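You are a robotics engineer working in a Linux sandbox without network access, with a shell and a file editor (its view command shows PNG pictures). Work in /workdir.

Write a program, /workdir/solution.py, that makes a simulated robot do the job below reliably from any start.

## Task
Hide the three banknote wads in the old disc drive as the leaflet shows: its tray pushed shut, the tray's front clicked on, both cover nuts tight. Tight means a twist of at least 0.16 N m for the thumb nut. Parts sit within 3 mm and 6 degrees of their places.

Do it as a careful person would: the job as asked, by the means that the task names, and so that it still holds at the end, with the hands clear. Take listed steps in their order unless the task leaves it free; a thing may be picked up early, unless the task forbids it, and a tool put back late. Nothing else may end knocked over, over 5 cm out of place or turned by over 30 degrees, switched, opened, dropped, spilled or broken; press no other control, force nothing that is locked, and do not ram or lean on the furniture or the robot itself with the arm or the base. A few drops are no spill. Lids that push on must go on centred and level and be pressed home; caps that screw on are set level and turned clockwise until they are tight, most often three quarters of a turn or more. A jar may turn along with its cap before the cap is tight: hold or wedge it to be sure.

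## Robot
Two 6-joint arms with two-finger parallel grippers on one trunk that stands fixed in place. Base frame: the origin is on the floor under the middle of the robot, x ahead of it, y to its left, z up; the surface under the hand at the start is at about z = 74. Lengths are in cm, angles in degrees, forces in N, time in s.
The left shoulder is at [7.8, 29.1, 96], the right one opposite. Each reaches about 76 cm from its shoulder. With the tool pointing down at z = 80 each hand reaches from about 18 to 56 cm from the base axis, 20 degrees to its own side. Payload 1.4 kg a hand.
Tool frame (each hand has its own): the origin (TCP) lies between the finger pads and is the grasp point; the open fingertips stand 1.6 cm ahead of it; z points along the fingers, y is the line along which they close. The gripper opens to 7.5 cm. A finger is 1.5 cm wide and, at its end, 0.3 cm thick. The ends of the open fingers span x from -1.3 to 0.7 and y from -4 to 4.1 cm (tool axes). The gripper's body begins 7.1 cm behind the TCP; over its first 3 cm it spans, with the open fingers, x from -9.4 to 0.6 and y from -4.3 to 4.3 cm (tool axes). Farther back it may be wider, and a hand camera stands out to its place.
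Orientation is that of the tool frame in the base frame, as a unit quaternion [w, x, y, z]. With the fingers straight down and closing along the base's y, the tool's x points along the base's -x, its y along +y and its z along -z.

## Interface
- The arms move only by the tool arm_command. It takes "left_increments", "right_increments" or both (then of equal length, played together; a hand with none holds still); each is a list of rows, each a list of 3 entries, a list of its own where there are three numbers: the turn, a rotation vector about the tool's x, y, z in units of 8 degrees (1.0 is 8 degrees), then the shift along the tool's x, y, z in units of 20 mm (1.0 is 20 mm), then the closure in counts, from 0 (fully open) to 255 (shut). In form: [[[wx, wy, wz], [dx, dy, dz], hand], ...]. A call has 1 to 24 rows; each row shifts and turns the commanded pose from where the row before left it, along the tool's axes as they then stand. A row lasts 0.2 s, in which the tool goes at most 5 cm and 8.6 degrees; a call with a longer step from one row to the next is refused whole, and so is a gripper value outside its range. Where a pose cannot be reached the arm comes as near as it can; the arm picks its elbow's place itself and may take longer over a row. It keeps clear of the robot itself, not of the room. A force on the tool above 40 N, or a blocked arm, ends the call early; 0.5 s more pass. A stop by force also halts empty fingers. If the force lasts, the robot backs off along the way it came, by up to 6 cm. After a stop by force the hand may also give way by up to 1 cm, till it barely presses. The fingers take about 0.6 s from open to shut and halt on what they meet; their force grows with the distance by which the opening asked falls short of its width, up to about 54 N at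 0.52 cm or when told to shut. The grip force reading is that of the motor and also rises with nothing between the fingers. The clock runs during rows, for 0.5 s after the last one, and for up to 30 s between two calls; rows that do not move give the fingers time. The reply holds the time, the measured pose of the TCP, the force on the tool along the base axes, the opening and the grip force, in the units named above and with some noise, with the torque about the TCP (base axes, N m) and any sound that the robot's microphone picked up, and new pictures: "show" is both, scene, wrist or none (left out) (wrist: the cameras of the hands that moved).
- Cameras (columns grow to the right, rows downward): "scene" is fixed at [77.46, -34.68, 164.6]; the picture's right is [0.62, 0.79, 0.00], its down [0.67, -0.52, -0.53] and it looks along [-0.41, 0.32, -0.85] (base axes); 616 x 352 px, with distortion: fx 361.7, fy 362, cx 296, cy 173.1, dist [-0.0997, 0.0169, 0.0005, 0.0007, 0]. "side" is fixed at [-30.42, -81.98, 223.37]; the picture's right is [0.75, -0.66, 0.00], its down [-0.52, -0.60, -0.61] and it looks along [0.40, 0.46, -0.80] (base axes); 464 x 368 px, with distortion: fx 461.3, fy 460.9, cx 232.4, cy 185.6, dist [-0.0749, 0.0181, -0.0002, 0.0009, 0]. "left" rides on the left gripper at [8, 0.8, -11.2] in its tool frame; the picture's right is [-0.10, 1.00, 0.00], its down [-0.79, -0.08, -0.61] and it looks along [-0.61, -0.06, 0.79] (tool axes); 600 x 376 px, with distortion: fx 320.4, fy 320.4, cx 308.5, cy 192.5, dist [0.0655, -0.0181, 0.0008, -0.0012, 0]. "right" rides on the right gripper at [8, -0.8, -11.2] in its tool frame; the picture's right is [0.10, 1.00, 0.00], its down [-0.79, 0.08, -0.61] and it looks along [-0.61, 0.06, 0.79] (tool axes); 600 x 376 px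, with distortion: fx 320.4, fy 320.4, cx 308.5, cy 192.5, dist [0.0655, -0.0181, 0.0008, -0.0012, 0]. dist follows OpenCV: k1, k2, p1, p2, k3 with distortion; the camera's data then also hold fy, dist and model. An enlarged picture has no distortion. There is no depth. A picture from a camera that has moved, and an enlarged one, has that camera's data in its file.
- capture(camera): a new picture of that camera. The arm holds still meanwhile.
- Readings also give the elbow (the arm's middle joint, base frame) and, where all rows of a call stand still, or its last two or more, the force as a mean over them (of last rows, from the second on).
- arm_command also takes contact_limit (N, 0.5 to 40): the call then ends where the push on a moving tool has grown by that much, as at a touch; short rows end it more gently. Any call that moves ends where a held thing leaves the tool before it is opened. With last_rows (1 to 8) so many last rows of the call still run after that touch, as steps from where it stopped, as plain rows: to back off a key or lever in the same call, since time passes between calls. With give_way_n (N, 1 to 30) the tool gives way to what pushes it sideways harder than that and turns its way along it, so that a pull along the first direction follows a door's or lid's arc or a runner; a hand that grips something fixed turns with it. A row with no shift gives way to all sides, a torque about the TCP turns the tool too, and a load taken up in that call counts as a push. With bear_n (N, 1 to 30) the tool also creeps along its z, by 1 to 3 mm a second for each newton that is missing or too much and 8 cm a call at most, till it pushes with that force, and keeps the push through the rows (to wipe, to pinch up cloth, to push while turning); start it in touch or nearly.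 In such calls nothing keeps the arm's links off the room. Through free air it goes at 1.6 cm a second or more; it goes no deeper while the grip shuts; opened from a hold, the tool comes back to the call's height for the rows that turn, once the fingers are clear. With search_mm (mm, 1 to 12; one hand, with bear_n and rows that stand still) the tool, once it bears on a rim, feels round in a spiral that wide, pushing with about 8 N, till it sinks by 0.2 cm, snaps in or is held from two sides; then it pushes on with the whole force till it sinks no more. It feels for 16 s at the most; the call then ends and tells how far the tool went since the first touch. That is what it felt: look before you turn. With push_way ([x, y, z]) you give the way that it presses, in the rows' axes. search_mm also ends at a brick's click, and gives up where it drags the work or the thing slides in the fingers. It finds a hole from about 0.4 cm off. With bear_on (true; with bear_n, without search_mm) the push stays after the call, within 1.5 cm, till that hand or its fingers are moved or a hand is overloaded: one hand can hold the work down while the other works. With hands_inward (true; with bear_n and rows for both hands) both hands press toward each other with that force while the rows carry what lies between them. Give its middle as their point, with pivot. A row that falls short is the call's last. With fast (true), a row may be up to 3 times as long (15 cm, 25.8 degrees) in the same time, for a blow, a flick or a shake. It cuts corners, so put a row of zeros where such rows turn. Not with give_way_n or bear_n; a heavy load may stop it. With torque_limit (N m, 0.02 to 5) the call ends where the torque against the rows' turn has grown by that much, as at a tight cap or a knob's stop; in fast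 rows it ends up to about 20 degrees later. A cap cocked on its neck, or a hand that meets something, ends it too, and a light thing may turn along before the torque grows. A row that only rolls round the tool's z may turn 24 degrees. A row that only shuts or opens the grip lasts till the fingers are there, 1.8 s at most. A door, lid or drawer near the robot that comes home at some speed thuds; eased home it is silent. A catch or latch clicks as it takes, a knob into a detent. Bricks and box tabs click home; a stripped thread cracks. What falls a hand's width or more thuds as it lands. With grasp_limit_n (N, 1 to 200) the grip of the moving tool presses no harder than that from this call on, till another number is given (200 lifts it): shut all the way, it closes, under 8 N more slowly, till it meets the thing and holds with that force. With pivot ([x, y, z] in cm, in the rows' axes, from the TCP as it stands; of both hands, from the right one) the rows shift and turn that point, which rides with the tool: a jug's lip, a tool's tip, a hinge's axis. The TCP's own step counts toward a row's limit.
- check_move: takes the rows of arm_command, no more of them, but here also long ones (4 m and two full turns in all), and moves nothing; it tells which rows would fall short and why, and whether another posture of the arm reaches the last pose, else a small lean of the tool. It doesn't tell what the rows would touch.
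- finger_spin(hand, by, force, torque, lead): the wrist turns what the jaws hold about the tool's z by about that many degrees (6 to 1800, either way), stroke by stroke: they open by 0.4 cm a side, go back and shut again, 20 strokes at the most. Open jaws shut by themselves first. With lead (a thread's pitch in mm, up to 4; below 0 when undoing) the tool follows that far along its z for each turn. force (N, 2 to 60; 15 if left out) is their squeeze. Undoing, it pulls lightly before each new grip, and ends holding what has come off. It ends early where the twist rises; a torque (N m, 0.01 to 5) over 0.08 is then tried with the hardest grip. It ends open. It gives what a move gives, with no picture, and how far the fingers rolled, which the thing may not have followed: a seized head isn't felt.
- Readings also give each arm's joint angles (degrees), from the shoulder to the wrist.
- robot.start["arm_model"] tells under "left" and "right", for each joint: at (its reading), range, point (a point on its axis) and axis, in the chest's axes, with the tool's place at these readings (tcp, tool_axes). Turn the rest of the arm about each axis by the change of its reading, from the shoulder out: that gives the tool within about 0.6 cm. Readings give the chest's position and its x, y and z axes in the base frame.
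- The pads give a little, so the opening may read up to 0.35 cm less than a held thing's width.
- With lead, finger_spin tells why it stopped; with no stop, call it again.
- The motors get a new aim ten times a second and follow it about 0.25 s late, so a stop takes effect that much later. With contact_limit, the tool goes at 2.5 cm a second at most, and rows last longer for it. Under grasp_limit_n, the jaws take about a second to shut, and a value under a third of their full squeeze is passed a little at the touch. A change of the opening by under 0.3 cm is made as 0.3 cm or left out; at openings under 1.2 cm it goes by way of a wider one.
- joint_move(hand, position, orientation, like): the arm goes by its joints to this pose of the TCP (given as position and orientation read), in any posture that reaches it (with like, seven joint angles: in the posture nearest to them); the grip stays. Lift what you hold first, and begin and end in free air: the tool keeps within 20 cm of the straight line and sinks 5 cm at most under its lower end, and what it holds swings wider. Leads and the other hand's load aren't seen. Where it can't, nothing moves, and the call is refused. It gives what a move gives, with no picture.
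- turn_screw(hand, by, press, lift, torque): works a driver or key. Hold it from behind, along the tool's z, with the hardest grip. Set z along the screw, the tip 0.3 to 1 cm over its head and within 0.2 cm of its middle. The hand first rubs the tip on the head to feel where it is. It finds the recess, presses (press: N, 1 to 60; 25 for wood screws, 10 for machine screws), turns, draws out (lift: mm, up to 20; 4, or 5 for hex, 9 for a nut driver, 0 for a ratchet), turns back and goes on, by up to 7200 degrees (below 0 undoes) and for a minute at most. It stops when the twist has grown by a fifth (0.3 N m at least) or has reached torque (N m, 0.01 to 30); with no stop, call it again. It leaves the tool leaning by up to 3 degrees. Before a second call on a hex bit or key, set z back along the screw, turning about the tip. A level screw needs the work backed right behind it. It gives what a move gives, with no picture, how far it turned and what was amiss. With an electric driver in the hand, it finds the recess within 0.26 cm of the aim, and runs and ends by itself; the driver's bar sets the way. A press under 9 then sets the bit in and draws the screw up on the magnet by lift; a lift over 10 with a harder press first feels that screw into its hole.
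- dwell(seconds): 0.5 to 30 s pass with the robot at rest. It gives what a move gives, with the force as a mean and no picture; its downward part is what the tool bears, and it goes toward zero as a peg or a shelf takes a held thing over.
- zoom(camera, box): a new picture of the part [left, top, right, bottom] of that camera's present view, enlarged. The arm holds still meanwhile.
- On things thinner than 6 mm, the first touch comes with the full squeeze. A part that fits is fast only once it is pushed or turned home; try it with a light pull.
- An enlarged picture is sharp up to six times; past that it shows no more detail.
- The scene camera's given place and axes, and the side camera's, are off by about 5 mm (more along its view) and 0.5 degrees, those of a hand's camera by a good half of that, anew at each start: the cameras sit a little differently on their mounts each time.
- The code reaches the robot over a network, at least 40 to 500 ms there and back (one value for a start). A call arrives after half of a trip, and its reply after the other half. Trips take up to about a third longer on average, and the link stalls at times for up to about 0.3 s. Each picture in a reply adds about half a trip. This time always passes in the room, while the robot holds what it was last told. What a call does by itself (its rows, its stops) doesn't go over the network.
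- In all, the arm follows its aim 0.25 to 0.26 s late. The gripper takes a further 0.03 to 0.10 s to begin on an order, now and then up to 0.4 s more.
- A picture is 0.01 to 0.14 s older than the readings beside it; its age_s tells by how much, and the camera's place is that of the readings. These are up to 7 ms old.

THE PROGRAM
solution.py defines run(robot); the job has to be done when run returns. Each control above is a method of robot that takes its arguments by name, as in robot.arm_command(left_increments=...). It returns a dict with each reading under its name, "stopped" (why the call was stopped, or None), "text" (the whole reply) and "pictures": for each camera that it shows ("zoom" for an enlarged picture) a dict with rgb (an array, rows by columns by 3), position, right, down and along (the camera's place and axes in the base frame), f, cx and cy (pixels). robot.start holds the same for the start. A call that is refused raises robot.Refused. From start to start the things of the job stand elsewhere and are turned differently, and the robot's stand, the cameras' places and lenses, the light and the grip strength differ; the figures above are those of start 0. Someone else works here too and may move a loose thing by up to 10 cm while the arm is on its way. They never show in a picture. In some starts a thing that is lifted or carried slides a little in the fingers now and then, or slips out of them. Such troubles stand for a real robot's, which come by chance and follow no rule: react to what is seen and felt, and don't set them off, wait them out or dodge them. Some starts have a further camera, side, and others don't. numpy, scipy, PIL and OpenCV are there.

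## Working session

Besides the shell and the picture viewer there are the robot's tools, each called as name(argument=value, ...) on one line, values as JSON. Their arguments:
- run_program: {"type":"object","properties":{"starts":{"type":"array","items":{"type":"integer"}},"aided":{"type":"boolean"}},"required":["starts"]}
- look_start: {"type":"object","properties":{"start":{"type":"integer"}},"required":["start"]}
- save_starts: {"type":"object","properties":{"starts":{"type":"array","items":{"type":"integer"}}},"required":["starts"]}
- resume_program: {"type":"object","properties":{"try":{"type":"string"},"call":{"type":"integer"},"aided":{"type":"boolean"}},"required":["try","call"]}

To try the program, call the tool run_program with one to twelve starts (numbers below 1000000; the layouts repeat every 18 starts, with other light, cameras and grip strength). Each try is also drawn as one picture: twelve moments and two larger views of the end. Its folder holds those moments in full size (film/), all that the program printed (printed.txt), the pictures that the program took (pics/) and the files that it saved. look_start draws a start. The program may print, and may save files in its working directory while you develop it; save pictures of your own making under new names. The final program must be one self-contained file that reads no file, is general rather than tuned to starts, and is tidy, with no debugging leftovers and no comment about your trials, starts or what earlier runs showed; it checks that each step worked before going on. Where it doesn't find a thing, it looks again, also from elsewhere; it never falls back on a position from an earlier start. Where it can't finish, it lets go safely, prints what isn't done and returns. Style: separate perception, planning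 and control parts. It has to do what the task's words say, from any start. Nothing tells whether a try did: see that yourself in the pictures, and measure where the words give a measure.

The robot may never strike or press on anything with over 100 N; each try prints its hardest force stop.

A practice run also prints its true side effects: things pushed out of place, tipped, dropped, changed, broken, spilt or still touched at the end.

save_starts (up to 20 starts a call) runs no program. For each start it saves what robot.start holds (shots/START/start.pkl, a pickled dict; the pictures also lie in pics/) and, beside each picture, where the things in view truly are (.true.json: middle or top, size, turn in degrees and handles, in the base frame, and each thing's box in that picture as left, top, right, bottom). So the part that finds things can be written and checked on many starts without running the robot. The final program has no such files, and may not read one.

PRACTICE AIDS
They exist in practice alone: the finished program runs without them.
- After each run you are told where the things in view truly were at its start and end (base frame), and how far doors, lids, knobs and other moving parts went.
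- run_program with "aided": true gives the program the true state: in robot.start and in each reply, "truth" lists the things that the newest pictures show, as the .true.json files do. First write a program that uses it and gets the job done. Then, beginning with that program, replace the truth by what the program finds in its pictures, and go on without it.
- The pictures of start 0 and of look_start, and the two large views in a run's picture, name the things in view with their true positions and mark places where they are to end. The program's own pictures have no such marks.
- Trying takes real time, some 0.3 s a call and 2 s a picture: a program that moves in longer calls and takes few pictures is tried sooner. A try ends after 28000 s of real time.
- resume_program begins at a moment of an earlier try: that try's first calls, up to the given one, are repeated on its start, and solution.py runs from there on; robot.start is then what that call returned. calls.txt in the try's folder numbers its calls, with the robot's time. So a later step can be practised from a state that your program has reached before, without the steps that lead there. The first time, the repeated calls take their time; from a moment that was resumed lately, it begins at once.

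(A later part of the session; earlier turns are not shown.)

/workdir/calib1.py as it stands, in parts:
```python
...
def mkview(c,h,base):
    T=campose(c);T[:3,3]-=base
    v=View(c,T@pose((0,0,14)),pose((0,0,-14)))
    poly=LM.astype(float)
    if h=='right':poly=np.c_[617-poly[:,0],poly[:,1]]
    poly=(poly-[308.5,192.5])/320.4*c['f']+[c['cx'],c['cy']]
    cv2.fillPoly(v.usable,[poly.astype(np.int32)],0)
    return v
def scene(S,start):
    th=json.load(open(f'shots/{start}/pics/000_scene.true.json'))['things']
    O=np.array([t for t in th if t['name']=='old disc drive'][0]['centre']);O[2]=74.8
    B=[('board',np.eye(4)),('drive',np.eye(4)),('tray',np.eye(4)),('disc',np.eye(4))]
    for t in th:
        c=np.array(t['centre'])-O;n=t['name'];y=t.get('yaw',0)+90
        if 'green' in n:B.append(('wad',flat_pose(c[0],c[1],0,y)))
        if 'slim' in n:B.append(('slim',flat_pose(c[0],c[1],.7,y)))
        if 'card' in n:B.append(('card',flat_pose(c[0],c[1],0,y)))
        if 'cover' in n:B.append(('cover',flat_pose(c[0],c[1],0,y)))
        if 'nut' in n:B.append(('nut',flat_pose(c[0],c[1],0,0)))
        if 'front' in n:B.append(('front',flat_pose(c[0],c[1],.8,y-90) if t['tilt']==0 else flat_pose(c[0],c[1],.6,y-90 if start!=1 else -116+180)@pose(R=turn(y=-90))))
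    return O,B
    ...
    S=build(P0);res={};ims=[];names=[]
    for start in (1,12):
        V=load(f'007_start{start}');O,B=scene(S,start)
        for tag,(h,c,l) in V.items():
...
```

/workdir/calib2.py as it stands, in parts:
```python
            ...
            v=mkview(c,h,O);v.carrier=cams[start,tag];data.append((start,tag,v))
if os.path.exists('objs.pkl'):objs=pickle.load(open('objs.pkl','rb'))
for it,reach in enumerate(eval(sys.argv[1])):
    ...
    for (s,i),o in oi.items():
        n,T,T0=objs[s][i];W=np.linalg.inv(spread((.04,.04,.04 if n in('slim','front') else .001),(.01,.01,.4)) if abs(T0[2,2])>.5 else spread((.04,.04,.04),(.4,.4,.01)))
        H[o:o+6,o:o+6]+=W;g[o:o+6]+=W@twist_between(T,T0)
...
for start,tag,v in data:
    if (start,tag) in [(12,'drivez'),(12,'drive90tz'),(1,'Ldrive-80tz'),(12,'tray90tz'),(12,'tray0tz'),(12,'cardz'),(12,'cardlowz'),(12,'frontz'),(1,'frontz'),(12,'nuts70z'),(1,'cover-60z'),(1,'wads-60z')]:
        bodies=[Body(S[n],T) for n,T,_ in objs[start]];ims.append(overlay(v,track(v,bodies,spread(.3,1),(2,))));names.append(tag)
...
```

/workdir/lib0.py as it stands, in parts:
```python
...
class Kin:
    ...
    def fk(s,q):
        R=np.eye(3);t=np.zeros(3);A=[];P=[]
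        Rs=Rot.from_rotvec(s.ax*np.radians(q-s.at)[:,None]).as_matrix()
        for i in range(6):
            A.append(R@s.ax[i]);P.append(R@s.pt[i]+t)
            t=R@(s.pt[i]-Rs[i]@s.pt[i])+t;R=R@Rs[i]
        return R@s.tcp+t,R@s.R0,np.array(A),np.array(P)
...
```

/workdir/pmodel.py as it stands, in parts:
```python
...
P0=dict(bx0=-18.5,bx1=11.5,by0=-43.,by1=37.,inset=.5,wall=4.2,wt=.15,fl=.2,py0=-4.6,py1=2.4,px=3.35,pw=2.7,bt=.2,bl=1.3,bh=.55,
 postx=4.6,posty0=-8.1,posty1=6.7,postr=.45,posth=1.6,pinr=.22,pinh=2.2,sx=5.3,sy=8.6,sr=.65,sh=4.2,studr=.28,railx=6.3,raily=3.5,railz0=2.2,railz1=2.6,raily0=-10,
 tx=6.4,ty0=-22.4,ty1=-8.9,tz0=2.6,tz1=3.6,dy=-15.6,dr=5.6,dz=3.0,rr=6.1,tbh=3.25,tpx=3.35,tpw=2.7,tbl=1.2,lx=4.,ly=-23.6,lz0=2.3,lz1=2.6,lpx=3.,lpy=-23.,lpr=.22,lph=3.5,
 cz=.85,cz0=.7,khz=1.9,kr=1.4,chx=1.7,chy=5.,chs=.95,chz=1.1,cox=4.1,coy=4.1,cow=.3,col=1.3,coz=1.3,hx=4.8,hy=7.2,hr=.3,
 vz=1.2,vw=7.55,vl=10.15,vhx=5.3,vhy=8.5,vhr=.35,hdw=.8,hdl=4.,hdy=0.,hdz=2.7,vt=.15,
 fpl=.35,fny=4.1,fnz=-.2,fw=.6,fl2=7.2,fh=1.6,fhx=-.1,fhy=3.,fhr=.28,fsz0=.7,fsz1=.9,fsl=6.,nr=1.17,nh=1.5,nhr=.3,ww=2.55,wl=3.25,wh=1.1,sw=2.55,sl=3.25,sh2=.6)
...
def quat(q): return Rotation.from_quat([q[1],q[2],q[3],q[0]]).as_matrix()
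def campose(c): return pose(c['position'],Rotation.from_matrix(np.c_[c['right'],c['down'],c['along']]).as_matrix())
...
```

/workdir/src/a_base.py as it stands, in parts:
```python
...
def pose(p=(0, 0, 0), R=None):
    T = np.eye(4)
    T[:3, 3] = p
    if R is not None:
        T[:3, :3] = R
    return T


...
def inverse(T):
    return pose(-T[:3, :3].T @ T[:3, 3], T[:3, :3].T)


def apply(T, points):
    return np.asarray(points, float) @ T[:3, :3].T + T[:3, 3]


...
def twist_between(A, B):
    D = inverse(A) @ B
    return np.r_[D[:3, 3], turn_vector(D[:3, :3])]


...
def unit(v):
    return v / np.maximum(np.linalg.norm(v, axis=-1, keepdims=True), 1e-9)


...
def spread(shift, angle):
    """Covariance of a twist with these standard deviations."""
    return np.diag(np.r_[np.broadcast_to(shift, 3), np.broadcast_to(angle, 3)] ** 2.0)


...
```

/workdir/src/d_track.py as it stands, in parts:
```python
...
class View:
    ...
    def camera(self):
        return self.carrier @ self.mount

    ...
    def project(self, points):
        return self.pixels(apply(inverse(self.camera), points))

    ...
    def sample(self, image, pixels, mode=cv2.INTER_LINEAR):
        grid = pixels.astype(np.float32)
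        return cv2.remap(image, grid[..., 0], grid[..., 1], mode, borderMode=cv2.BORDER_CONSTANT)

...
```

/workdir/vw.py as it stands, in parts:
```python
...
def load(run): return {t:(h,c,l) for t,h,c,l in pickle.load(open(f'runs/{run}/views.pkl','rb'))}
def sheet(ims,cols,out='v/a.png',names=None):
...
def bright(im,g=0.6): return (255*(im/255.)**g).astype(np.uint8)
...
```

```bash
cd /workdir; python3 - <<'E'
s=open('calib1.py').read()
s=s.replace("y-90 if start!=1 else -116+180)","{1:59,7:-77.3}[start])")
open('calib1.py','w').write(s)
s=open('calib2.py').read()
s=s.replace("for start in (1,12):\n    V=load(f'007_start{start}')","for start in (1,12,7):\n    V=load(f'007_start{start}' if start!=7 else '009_start7')")
s=s.replace("if os.path.exists('objs.pkl'):objs=pickle.load(open('objs.pkl','rb'))","")
s=s.replace("[(12,'drivez'),(12,'drive90tz'),(1,'Ldrive-80tz'),(12,'tray90tz'),(12,'tray0tz'),(12,'cardz'),(12,'cardlowz'),(12,'frontz'),(1,'frontz'),(12,'nuts70z'),(1,'cover-60z'),(1,'wads-60z')]","[(7,'az'),(7,'a2z'),(7,'bz'),(12,'cardlowz'),(7,'covz'),(7,'ledge2z')]")
s=s.replace("spread((.04,.04,.04),(.4,.4,.01))","spread((.001,.06,.06),(2,.01,.01))")
s+='''
def tri(obs):
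    A=np.zeros((3,3));b=np.zeros(3);Ls=[]
    for s,tag,u in obs:
        v=[d[2] for d in data if d[:2]==(s,tag)][0];r=unit(v.camera[:3,:3]@np.r_[(np.array(u[:2])-v.centre)/v.focal,1]);o=v.camera[:3,3].copy()
        if len(u)>2:r=r*[-1,1,1];o=o*[-1,1,1]
        M=np.eye(3)-np.outer(r,r);A+=M;b+=M@o;Ls.append((M,o))
    x=np.linalg.solve(A,b);return x,[np.linalg.norm(M@(x-o)).round(2) for M,o in Ls]
print('pin tip',tri([(7,'ledgez',(228,228)),(7,'ledge2z',(245,209)),(12,'tray90tz',(427,220)),(12,'tray90tz',(112,218,1))]))
def onplane(s,tag,u,z):
    v=[d[2] for d in data if d[:2]==(s,tag)][0];r=v.camera[:3,:3]@np.r_[(np.array(u)-v.centre)/v.focal,1];o=v.camera[:3,3];return o+r*(z-o[2])/r[2]
print('ledge corners',tri([(7,'ledgez',(200,84)),(7,'ledge2z',(221,93))]),tri([(7,'ledgez',(292,92)),(7,'ledge2z',(299,99))]))
for z in (2,2.2,2.4):print('post pin',onplane(7,'pinz',(328,163),z))
for z in (4.9,5.1):print('stud',onplane(7,'pinz',(265,197),z))
for u in((158,215),(358,243)):print('front hole',apply(inverse([T for n,T,_ in objs[12] if n=='front'][0]),onplane(12,'frontz',u,1.57)))
for u in((507,76),(71,273)):print('card hole',apply(inverse([T for n,T,_ in objs[12] if n=='card'][0]),onplane(12,'cardz',u,.8)))
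'''
open('calib2.py','w').write(s)
E
python3 calib2.py "[6,5,4,3,2,2]" | tail -14
```

```text
1 [('wad', [-12.72, 30.53, 0.0]), ('wad', [-12.72, 21.53, 0.0]), ('card', [4.01, -33.54, -0.0]), ('slim', [-11.0, -33.05, 0.7]), ('cover', [1.99, 25.17, -0.0]), ('front', [-16.12, -0.68, 0.6]), ('nut', [-14.02, -13.51, 0.0]), ('nut', [-14.01, -19.52, 0.0])]
12 [('wad', [-14.63, 30.53, 0.0]), ('wad', [-12.72, 21.53, -0.0]), ('card', [4.01, -33.54, -0.0]), ('slim', [-11.01, -33.04, 0.7]), ('cover', [2.0, 25.16, 0.0]), ('front', [-14.16, 0.0, 0.75]), ('nut', [-14.01, -13.5, 0.0]), ('nut', [-14.02, -19.51, 0.0])]
7 [('wad', [-12.72, 30.51, 0.0]), ('wad', [-12.72, 21.51, 0.0]), ('card', [4.01, -33.54, 0.0]), ('slim', [-11.0, -33.0, 0.7]), ('cover', [1.99, 25.12, -0.0]), ('front', [-15.78, -1.33, 0.6]), ('nut', [-14.03, -13.54, 0.0]), ('nut', [-14.01, -19.52, 0.0])]
pin tip (array([ -3.01, -23.03,   3.94]), [np.float64(0.01), np.float64(0.03), np.float64(0.03), np.float64(0.04)])
ledge corners (array([ -3.97, -23.39,   3.03]), [np.float64(0.0), np.float64(0.0)]) (array([ -3.97, -22.54,   3.03]), [np.float64(0.0), np.float64(0.0)])
post pin [-4.84  6.49  2.  ]
post pin [-4.81  6.65  2.2 ]
post pin [-4.78  6.81  2.4 ]
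stud [-5.25  8.57  4.9 ]
stud [-5.2   8.73  5.1 ]
front hole [-0.12  2.98  0.82]
front hole [-0.13 -3.    0.82]
card hole [-4.81  7.2   0.8 ]
card hole [ 4.83 -7.21  0.8 ]
```

View /workdir/v/a.png

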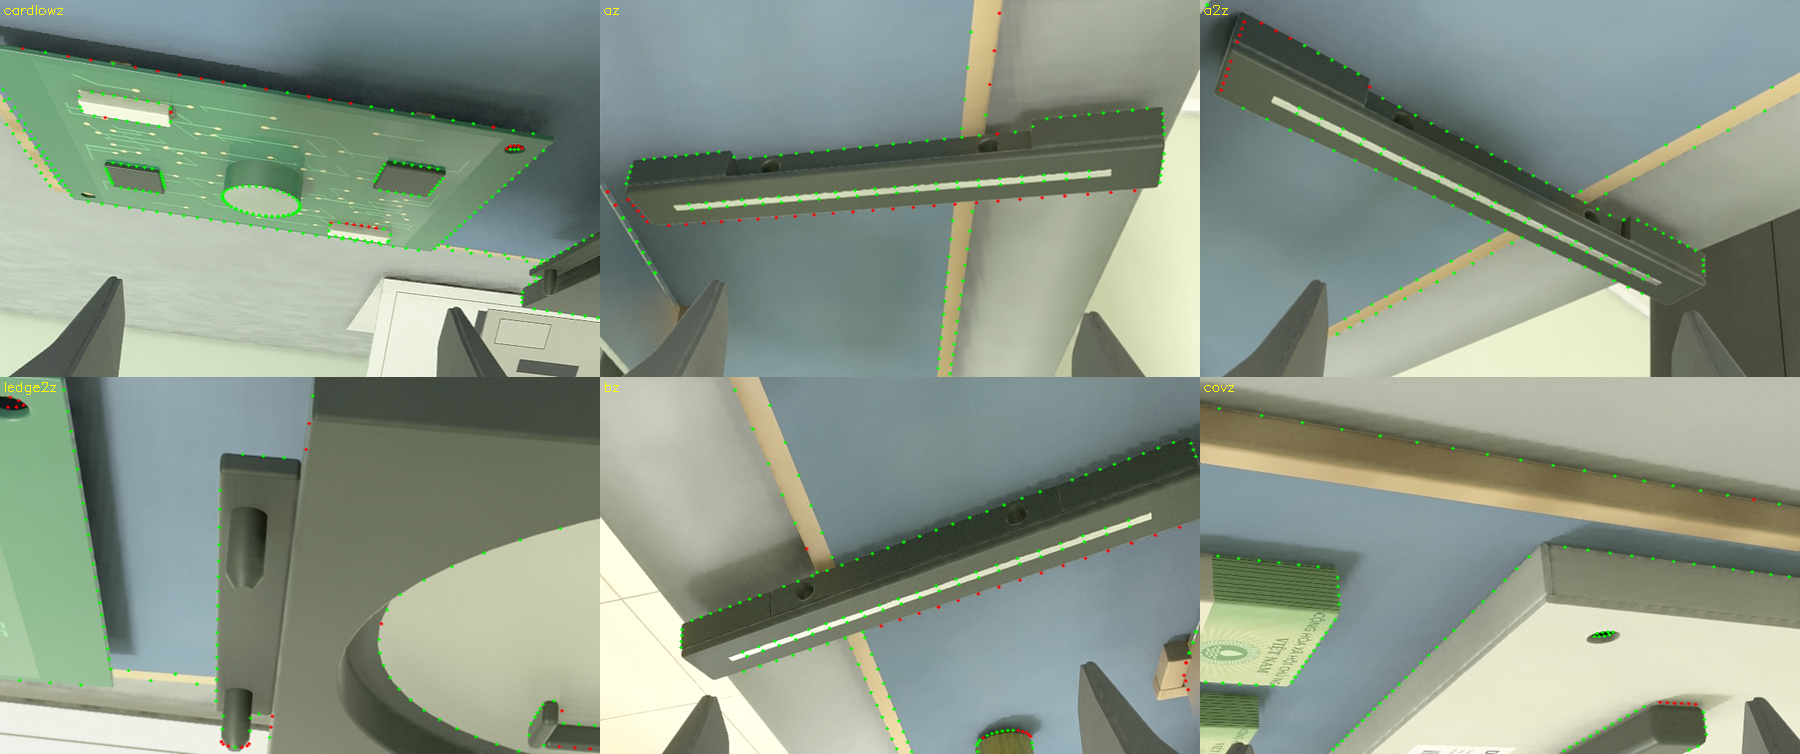

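```bash
cd /workdir; python3 -c "
import json;P=json.load(open('P.json'));print(' '.join(f'{k}={v:.2f}' for k,v in P.items()))"; python3 - <<'E'
from calib1 import *
from vw import bright
P={**P0,**json.load(open('P.json'))};cams=pickle.load(open('cams.pkl','rb'))
def ort(s,tag,z,xr,yr,k=30):
    V=load(f'007_start{s}');O,B=scene(None,s);v=mkview(V[tag][1],V[tag][0],O);v.carrier=cams[s,tag]
    X,Y=np.meshgrid(np.arange(*xr,1/k),np.arange(*yr,1/k),indexing='ij')
    im=bright(v.sample(v.rgb,v.project(np.stack([X,Y,X*0+z],-1))))
    for x in range(xr[0],xr[1]):
        for y in range(yr[0],yr[1]):cv2.circle(im,((y-yr[0])*k,(x-xr[0])*k),1,(255,0,0) if x%5 or y%5 else (255,255,0),-1)
    return im
sheet([ort(12,'front130',.8,(-12,-2),(-14,14)),ort(12,'cover',.8,(0,10),(2,30)),ort(1,'wads',1.05,(-17,-7),(12,40)),ort(12,'slim70',1.25,(-16,-6),(-45,-17))],2)
E
```

```text
bx0=-18.47 bx1=11.45 by0=-42.99 by1=36.98 inset=0.56 wall=4.13 wt=0.27 fl=0.26 py0=-4.41 py1=2.60 px=3.36 pw=2.66 bt=0.25 bl=1.20 bh=0.81 postx=4.81 posty0=-7.81 posty1=6.60 postr=0.49 posth=1.51 pinr=0.20 pinh=1.99 sx=5.21 sy=8.71 sr=0.68 sh=4.19 studr=0.29 railx=6.23 raily=4.20 railz0=2.47 railz1=2.72 raily0=-9.90 tx=6.39 ty0=-22.50 ty1=-8.73 tz0=2.82 tz1=3.64 dy=-15.62 dr=5.60 dz=3.05 rr=6.13 tbh=3.35 tpx=3.33 tpw=2.62 tbl=0.97 lx=3.99 ly=-23.41 lz0=2.84 lz1=3.04 lpx=3.02 lpy=-23.07 lpr=0.21 lph=3.85 cz=0.83 cz0=0.65 khz=1.78 kr=1.40 chx=1.80 chy=4.81 chs=1.00 chz=0.99 cox=3.86 coy=4.31 cow=0.33 col=1.28 coz=1.22 hx=4.81 hy=7.22 hr=0.30 vz=1.40 vw=7.56 vl=10.12 vhx=5.22 vhy=8.59 vhr=0.41 hdw=0.91 hdl=4.17 hdy=0.13 hdz=2.58 vt=0.21 fpl=0.45 fny=4.12 fnz=-0.40 fw=0.60 fl2=7.15 fh=1.51 fhx=-0.05 fhy=2.93 fhr=0.32 fsz0=0.69 fsz1=0.90 fsl=6.00 nr=1.15 nh=1.37 nhr=0.34 ww=2.52 wl=3.22 wh=1.03 sw=2.51 sl=3.17 sh2=0.58
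```

View /workdir/v/a.png

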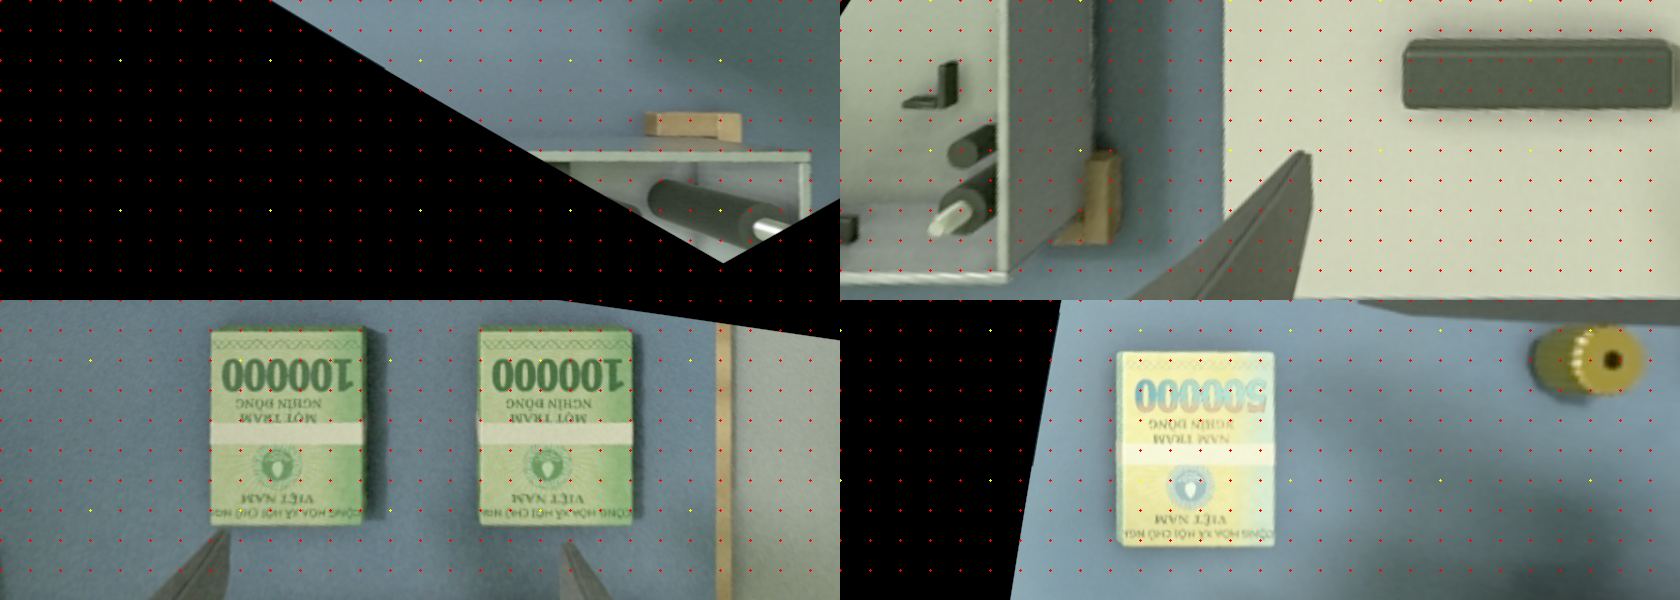

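```bash
cd /workdir
cat > calib4.py <<'E'
from calib1 import *
import lib0
from scipy.optimize import least_squares
cams=pickle.load(open('cams.pkl','rb'))
def gtorque(k,q):
    p,R,A,Pt=k.fk(q);G=np.array([0,0,-1.])
    masses=[(1,(Pt[1]+Pt[2])/2,1.2),(2,(Pt[2]+Pt[3])/2,1.0),(3,Pt[3],.4),(5,p+R@[-4.4,0,-13],1.0)]
    return np.array([sum(m*A[j]@np.cross(c-Pt[j],G) for i,c,m in masses if i>=j) for j in range(6)])*.0981
for s in (1,12):
  V=load(f'007_start{s}');O,B=scene(None,s);st=pickle.load(open(f'shots/{s}/start.pkl','rb'))
  for h in ('right','left'):
    k=lib0.Kin(st,h);D=[]
    for tag,(hh,c,l) in V.items():
        if hh!=h or tag.endswith('z') or (s,tag) not in cams or tag.startswith('front130') or (s==12 and (tag=='wads-60' or tag[0]=='L')):continue
        Tr=pose(l[h+'_position'],quat(l[h+'_orientation']));M=inverse(Tr)@campose(c)
        Tt=pose(O)@cams[s,tag]@pose((0,0,-14))@inverse(M);q=np.array(l[h+'_joint angles'])[[0,1,3,4,5,6]]
        p,R,A,Pt=k.fk(q);J=np.vstack([Tr[:3,:3].T@np.radians(np.cross(A,p-Pt)).T,Tr[:3,:3].T@A.T])
        D.append((tag,twist_between(Tr,Tt),J,gtorque(k,q),q,Tr))
    W=np.array([1/.08]*3+[1/.2]*3)
    for name,f,sd in (('offs',lambda d:np.c_[d[2],np.eye(6)],[2]*6+[.3]*6),('offs+g',lambda d:np.c_[d[2],np.eye(6),d[2]*d[3]],[2]*6+[.3]*6+[.3,.3,.3,1,1,1]),
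         ('offs+g+sign',lambda d:np.c_[d[2],np.eye(6),d[2]*d[3],d[2]*np.tanh(d[3]/.05)],[2]*6+[.3]*6+[.3,.3,.3,1,1,1]+[.5]*6),
         ('+gain',lambda d:np.c_[d[2],np.eye(6),d[2]*d[3],d[2]*np.tanh(d[3]/.05),d[2]*(d[4]-[0,45,80,50,90,0])/57],[2]*6+[.3]*6+[.3,.3,.3,1,1,1]+[.5]*6+[1]*6)):
        A=np.vstack([f(d)*W[:,None] for d in D]+[np.diag(1/np.array(sd))]);b=np.r_[np.concatenate([d[1]*W for d in D]),np.zeros(len(sd))]
        x=np.linalg.lstsq(A,b,rcond=None)[0];r=np.array([d[1]-f(d)@x for d in D])
        print(s,h,name,'rms',r.std(0),'\n    x',x)
    if s==12 and h=='right':
        for d in D:print(d[0],d[4].round(),d[3],np.linalg.solve(d[2],d[1]-x[6:12]))
E
python3 calib4.py
```

```text
1 right offs rms [0.14 0.14 0.13 0.32 0.4  0.18] 
    x [ 0.7  -0.51  1.27 -2.36  0.97 -1.83 -0.13  0.25  0.31  0.04  0.04 -0.06]
1 right offs+g rms [0.12 0.13 0.1  0.28 0.39 0.16] 
    x [ 0.72 -1.43  1.06 -2.16  1.02 -1.79 -0.14  0.25  0.44 -0.04  0.04 -0.06 -0.    0.09  0.05  0.39  0.57 -0.  ]
1 right offs+g+sign rms [0.13 0.13 0.11 0.28 0.36 0.17] 
    x [ 0.72 -1.45  1.22 -2.06  1.   -1.8  -0.14  0.25  0.48 -0.03  0.01 -0.06 -0.    0.1  -0.02  0.21 -0.36 -0.    0.   -0.09  0.08  0.13  0.19 -0.01]
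1 right +gain rms [0.09 0.1  0.1  0.29 0.36 0.21] 
    x [ 0.59 -1.28  1.04 -2.02  0.99 -1.81 -0.16  0.25  0.51 -0.04  0.02 -0.06  0.    0.08  0.03  0.07 -0.11 -0.   -0.   -0.08  0.06  0.13  0.31 -0.01  0.34  0.21  0.01 -0.14  0.54  0.07]
1 left offs rms [0.11 0.12 0.16 0.36 0.34 0.18] 
    x [ 0.2   0.5  -0.23 -0.19  1.47 -0.69 -0.02 -0.1   0.16  0.25  0.08  0.02]
1 left offs+g rms [0.08 0.13 0.14 0.33 0.16 0.15] 
    x [ 0.19 -1.06  0.8   0.25  1.47 -0.69 -0.01 -0.1   0.47  0.26  0.12  0.02  0.    0.15 -0.27  1.05  0.25  0.  ]
1 left offs+g+sign rms [0.08 0.12 0.14 0.33 0.16 0.15] 
    x [ 0.19 -1.01  0.78  0.23  1.47 -0.69 -0.01 -0.1   0.47  0.25  0.12  0.02  0.    0.15 -0.28  0.98  0.35  0.    0.   -0.06  0.05  0.04 -0.03  0.  ]
1 left +gain rms [0.05 0.06 0.14 0.3  0.15 0.18] 
    x [ 0.61 -0.09 -0.41  0.3   1.47 -0.6  -0.12 -0.06  0.49  0.27  0.07  0.02  0.    0.06  0.    0.64  0.22  0.   -0.   -0.01 -0.03  0.03 -0.01  0.   -0.56  1.17  0.37 -0.28 -0.75  0.17]
12 right offs rms [0.1  0.1  0.12 0.34 0.36 0.19] 
    x [ 0.29 -0.72  1.23 -1.51  0.36 -2.8   0.28  0.27 -0.21  0.08 -0.08 -0.08]
12 right offs+g rms [0.06 0.07 0.08 0.32 0.35 0.17] 
    x [ 0.32 -1.92  0.88 -1.36  0.41 -2.75  0.28  0.26 -0.04 -0.01 -0.06 -0.08 -0.    0.1   0.1   0.58  0.43 -0.01]
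12 right offs+g+sign rms [0.07 0.07 0.08 0.32 0.34 0.18] 
    x [ 0.31 -1.87  0.92 -1.31  0.4  -2.75  0.28  0.25 -0.02 -0.   -0.08 -0.08  0.    0.11  0.07  0.55 -0.18 -0.01  0.   -0.12  0.06  0.04  0.13 -0.03]
12 right +gain rms [0.05 0.06 0.07 0.33 0.33 0.18] 
    x [ 0.27 -0.57  1.2  -1.48  0.4  -2.73  0.26  0.26 -0.08 -0.01 -0.07 -0.08  0.   -0.04  0.06  0.25  0.11 -0.01  0.   -0.04  0.07  0.09  0.23 -0.03  0.15  0.77 -0.25 -0.23  0.53  0.07]
drive [30. 50. 59. 71. 90. 30.] [ 0.   10.61  4.68 -0.    0.   -0.  ] [ 0.44 -1.2   2.05 -1.86  0.75 -2.45]
drive45 [37. 58. 48. 74. 90. -8.] [ 0.   11.27  4.7   0.   -0.   -0.  ] [ 0.5  -0.99  1.91 -1.68  0.93 -2.42]
drive90 [ 40.  52.  58.  69.  90. -50.] [ 0.   10.83  4.67 -0.   -0.   -0.  ] [ 0.54 -0.67  1.48 -1.46  0.93 -2.42]
drive90t [ 32.  36.  85.  48.  73. -56.] [0.   9.29 4.68 0.2  0.1  0.  ] [ 0.65 -0.87  1.38 -1.32  1.   -2.78]
drive130 [ 36.  38.  81.  61.  90. -94.] [ 0.    9.3   4.53  0.    0.   -0.  ] [ 0.56 -0.76  1.27 -1.36  0.68 -2.36]
tray [10. 38. 81. 61. 90. 10.] [ 0.    9.3   4.53 -0.   -0.   -0.  ] [ 0.49 -1.31  1.92 -1.8   0.45 -2.8 ]
tray90 [ 13.  28. 101.  50.  90. -77.] [ 0.    7.92  4.26  0.01 -0.   -0.  ] [ 0.32 -1.13  1.35 -1.41  0.47 -2.59]
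tray90t [-11.  24. 108.  45.  60. -85.] [0.   7.37 4.17 0.05 0.18 0.  ] [ 0.09 -1.16  1.33 -1.29  0.21 -3.31]
tray0t [ -1.  10. 131.   9.  85.  -9.] [0.   5.62 4.27 0.53 0.03 0.  ] [-0.01 -1.44  1.3  -1.02  0.14 -2.98]
card [-12.  46.  67.  68.  90. -12.] [ 0.   10.2   4.65 -0.   -0.   -0.  ] [ 0.16 -1.56  2.35 -2.09 -0.15 -2.98]
card60 [-10.  38.  79.  63.  90. -70.] [ 0.    9.38  4.57  0.   -0.   -0.  ] [-0.08 -1.21  1.78 -1.75 -0.02 -3.  ]
card-60 [-10.  30.  92.  48. 101.  49.] [ 0.    8.59  4.65  0.18 -0.07  0.  ] [-0.13 -1.35  1.58 -1.37 -0.35 -3.16]
cardlow [-22.   5. 148. -16.  75. -16.] [0.   4.51 3.77 0.73 0.07 0.  ] [-0.26 -1.35  1.41 -1.17 -0.43 -3.12]
slim [-16.  21. 116.  44.  90. -16.] [ 0.    6.72  3.96 -0.   -0.   -0.  ] [-0.26 -1.21  1.34 -1.5  -0.24 -3.22]
slim70 [-19.  10. 129.  41.  80. -90.] [0.   5.19 3.85 0.   0.06 0.  ] [-0.04 -1.32  1.37 -1.55  0.02 -3.17]
nuts [ 15.  15. 125.  41.  90.  15.] [ 0.    5.77  3.81 -0.01 -0.   -0.  ] [ 0.26 -1.06  0.9  -0.97  0.37 -2.63]
nuts70 [  9.  -4. 145.  30.  73. -60.] [0.   3.36 3.96 0.19 0.1  0.  ] [ 0.56 -1.69  1.29 -1.08  0.7  -2.76]
front [ 41.  28. 105.  47.  90.  41.] [ 0.    7.69  4.1  -0.01 -0.   -0.  ] [ 0.61 -0.67  1.06 -1.41  0.85 -2.31]
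front60 [ 47.  13. 126.  26.  86. -13.] [0.   5.81 4.12 0.28 0.02 0.  ] [ 0.93 -0.65  0.8  -0.94  1.25 -2.39]
12 left offs rms [0.15 0.29 0.23 0.29 0.08 0.14] 
    x [-0.88  3.55 -3.9   4.85  0.41 -1.03 -0.43  0.11 -0.41  0.13  0.08  0.01]
12 left offs+g rms [0.09 0.24 0.11 0.25 0.26 0.16] 
    x [-0.87  5.56 -2.67  4.88  0.33 -1.04 -0.43  0.15 -0.5   0.05 -0.09  0.01  0.   -0.2  -0.33  1.35 -0.42 -0.  ]
12 left offs+g+sign rms [0.06 0.21 0.12 0.26 0.27 0.17] 
    x [-0.87  4.9  -2.39  4.84  0.35 -1.05 -0.37  0.22 -0.41 -0.13  0.04  0.01  0.   -0.16 -0.4   0.37 -0.15 -0.   -0.    0.31 -0.15  0.6  -0.63 -0.  ]
12 left +gain rms [0.05 0.15 0.09 0.19 0.18 0.07] 
    x [-0.29  2.05 -3.86  4.94  0.32 -1.13 -0.38  0.22 -0.34 -0.11 -0.01  0.01  0.    0.17 -0.17  0.39 -0.11 -0.   -0.    0.13 -0.24  0.58 -0.45 -0.   -1.97 -1.27  1.48  1.65  0.3   0.16]
```

```bash
cd /workdir && ls -la && wc -l src/* && cat src/a_base.py
```

```text
total 124
drwxr-xr-x  8 agent agent  4096 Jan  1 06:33 .
drwxr-xr-x 22 root  root   4096 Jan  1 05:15 ..
-rw-r--r--  1 agent agent  2687 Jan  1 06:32 P.json
-rw-r--r--  1 agent agent  2289 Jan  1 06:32 calib1.py
-rw-r--r--  1 agent agent  5656 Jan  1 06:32 calib2.py
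-rw-r--r--  1 agent agent  2217 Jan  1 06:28 calib3.py
-rw-r--r--  1 agent agent  1949 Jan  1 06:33 calib4.py
-rw-r--r--  1 agent agent 23115 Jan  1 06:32 cams.pkl
-rw-r--r--  1 agent agent  2843 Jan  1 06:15 lib0.py
-rw-r--r--  1 agent agent   440 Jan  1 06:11 mont.py
-rw-r--r--  1 agent agent 10044 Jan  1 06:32 objs.pkl
drwxr-xr-x  2 agent agent  4096 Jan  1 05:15 pics
-rw-r--r--  1 agent agent  4564 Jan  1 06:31 pmodel.py
drwxr-xr-x 11 agent agent  4096 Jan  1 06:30 runs
drwxr-xr-x 20 agent agent  4096 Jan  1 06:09 shots
-rw-r--r--  1 agent agent  4197 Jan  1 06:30 solution.py
drwxr-xr-x  2 agent agent  4096 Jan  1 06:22 src
drwxr-xr-x  3 agent agent  4096 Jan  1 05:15 start0
drwxr-xr-x  2 agent agent  4096 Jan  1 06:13 v
-rw-r--r--  1 agent agent  1679 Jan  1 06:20 vw.py
   96 src/a_base.py
   87 src/b_shape.py
  253 src/d_track.py
  436 total
"""Hides three banknote wads in an old disc drive and closes it up, step by step as the leaflet shows.

Parts of this file: geometry, models, perception, planning, control, the job.
Lengths are in cm and angles in degrees. The world frame has its origin on the parts board under the middle of
the drive; y runs from the tray to the studs and z points up.
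"""
import itertools

import cv2
import numpy as np
from scipy.spatial.transform import Rotation


# ======================================================================================================================
# Geometry
# ======================================================================================================================

UP = np.array([0.0, 0.0, 1.0])
DOWN = np.diag([-1.0, 1.0, -1.0])


def turn(x=0.0, y=0.0, z=0.0):
    return cv2.Rodrigues(np.radians([x, y, z]).astype(float))[0]


def turn_vector(R):
    return np.degrees(Rotation.from_matrix(R).as_rotvec())


def pose(p=(0, 0, 0), R=None):
    T = np.eye(4)
    T[:3, 3] = p
    if R is not None:
        T[:3, :3] = R
    return T


def flat_pose(x, y, z, yaw=0.0):
    return pose((x, y, z), turn(z=yaw))


def inverse(T):
    return pose(-T[:3, :3].T @ T[:3, 3], T[:3, :3].T)


def apply(T, points):
    return np.asarray(points, float) @ T[:3, :3].T + T[:3, 3]


def moved(T, twist):
    """T after a small shift and turn along its own axes."""
    return T @ pose(twist[:3], turn(*twist[3:]))


def twist_between(A, B):
    D = inverse(A) @ B
    return np.r_[D[:3, 3], turn_vector(D[:3, :3])]


def shifted(T, by):
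    return pose(by) @ T


def blend(A, B, share):
    return moved(A, twist_between(A, B) * share)


def unit(v):
    return v / np.maximum(np.linalg.norm(v, axis=-1, keepdims=True), 1e-9)


def wrap(angle, period=360.0):
    return (angle + period / 2) % period - period / 2


def yaw_of(T):
    """Heading of a thing, taken from its y axis."""
    return np.degrees(np.arctan2(-T[0, 1], T[1, 1]))


def tilt_of(T):
    return np.degrees(np.arccos(np.clip(T[2, 2], -1, 1)))


def spread(shift, angle):
    """Covariance of a twist with these standard deviations."""
    return np.diag(np.r_[np.broadcast_to(shift, 3), np.broadcast_to(angle, 3)] ** 2.0)


def adjoint(T):
    """Maps a twist along the axes of T to the same motion along the axes of T's parent."""
    A = np.zeros((6, 6))
    A[:3, :3] = A[3:, 3:] = T[:3, :3]
    A[:3, 3:] = np.radians(np.cross(T[:3, 3], T[:3, :3].T).T)
    return A
```

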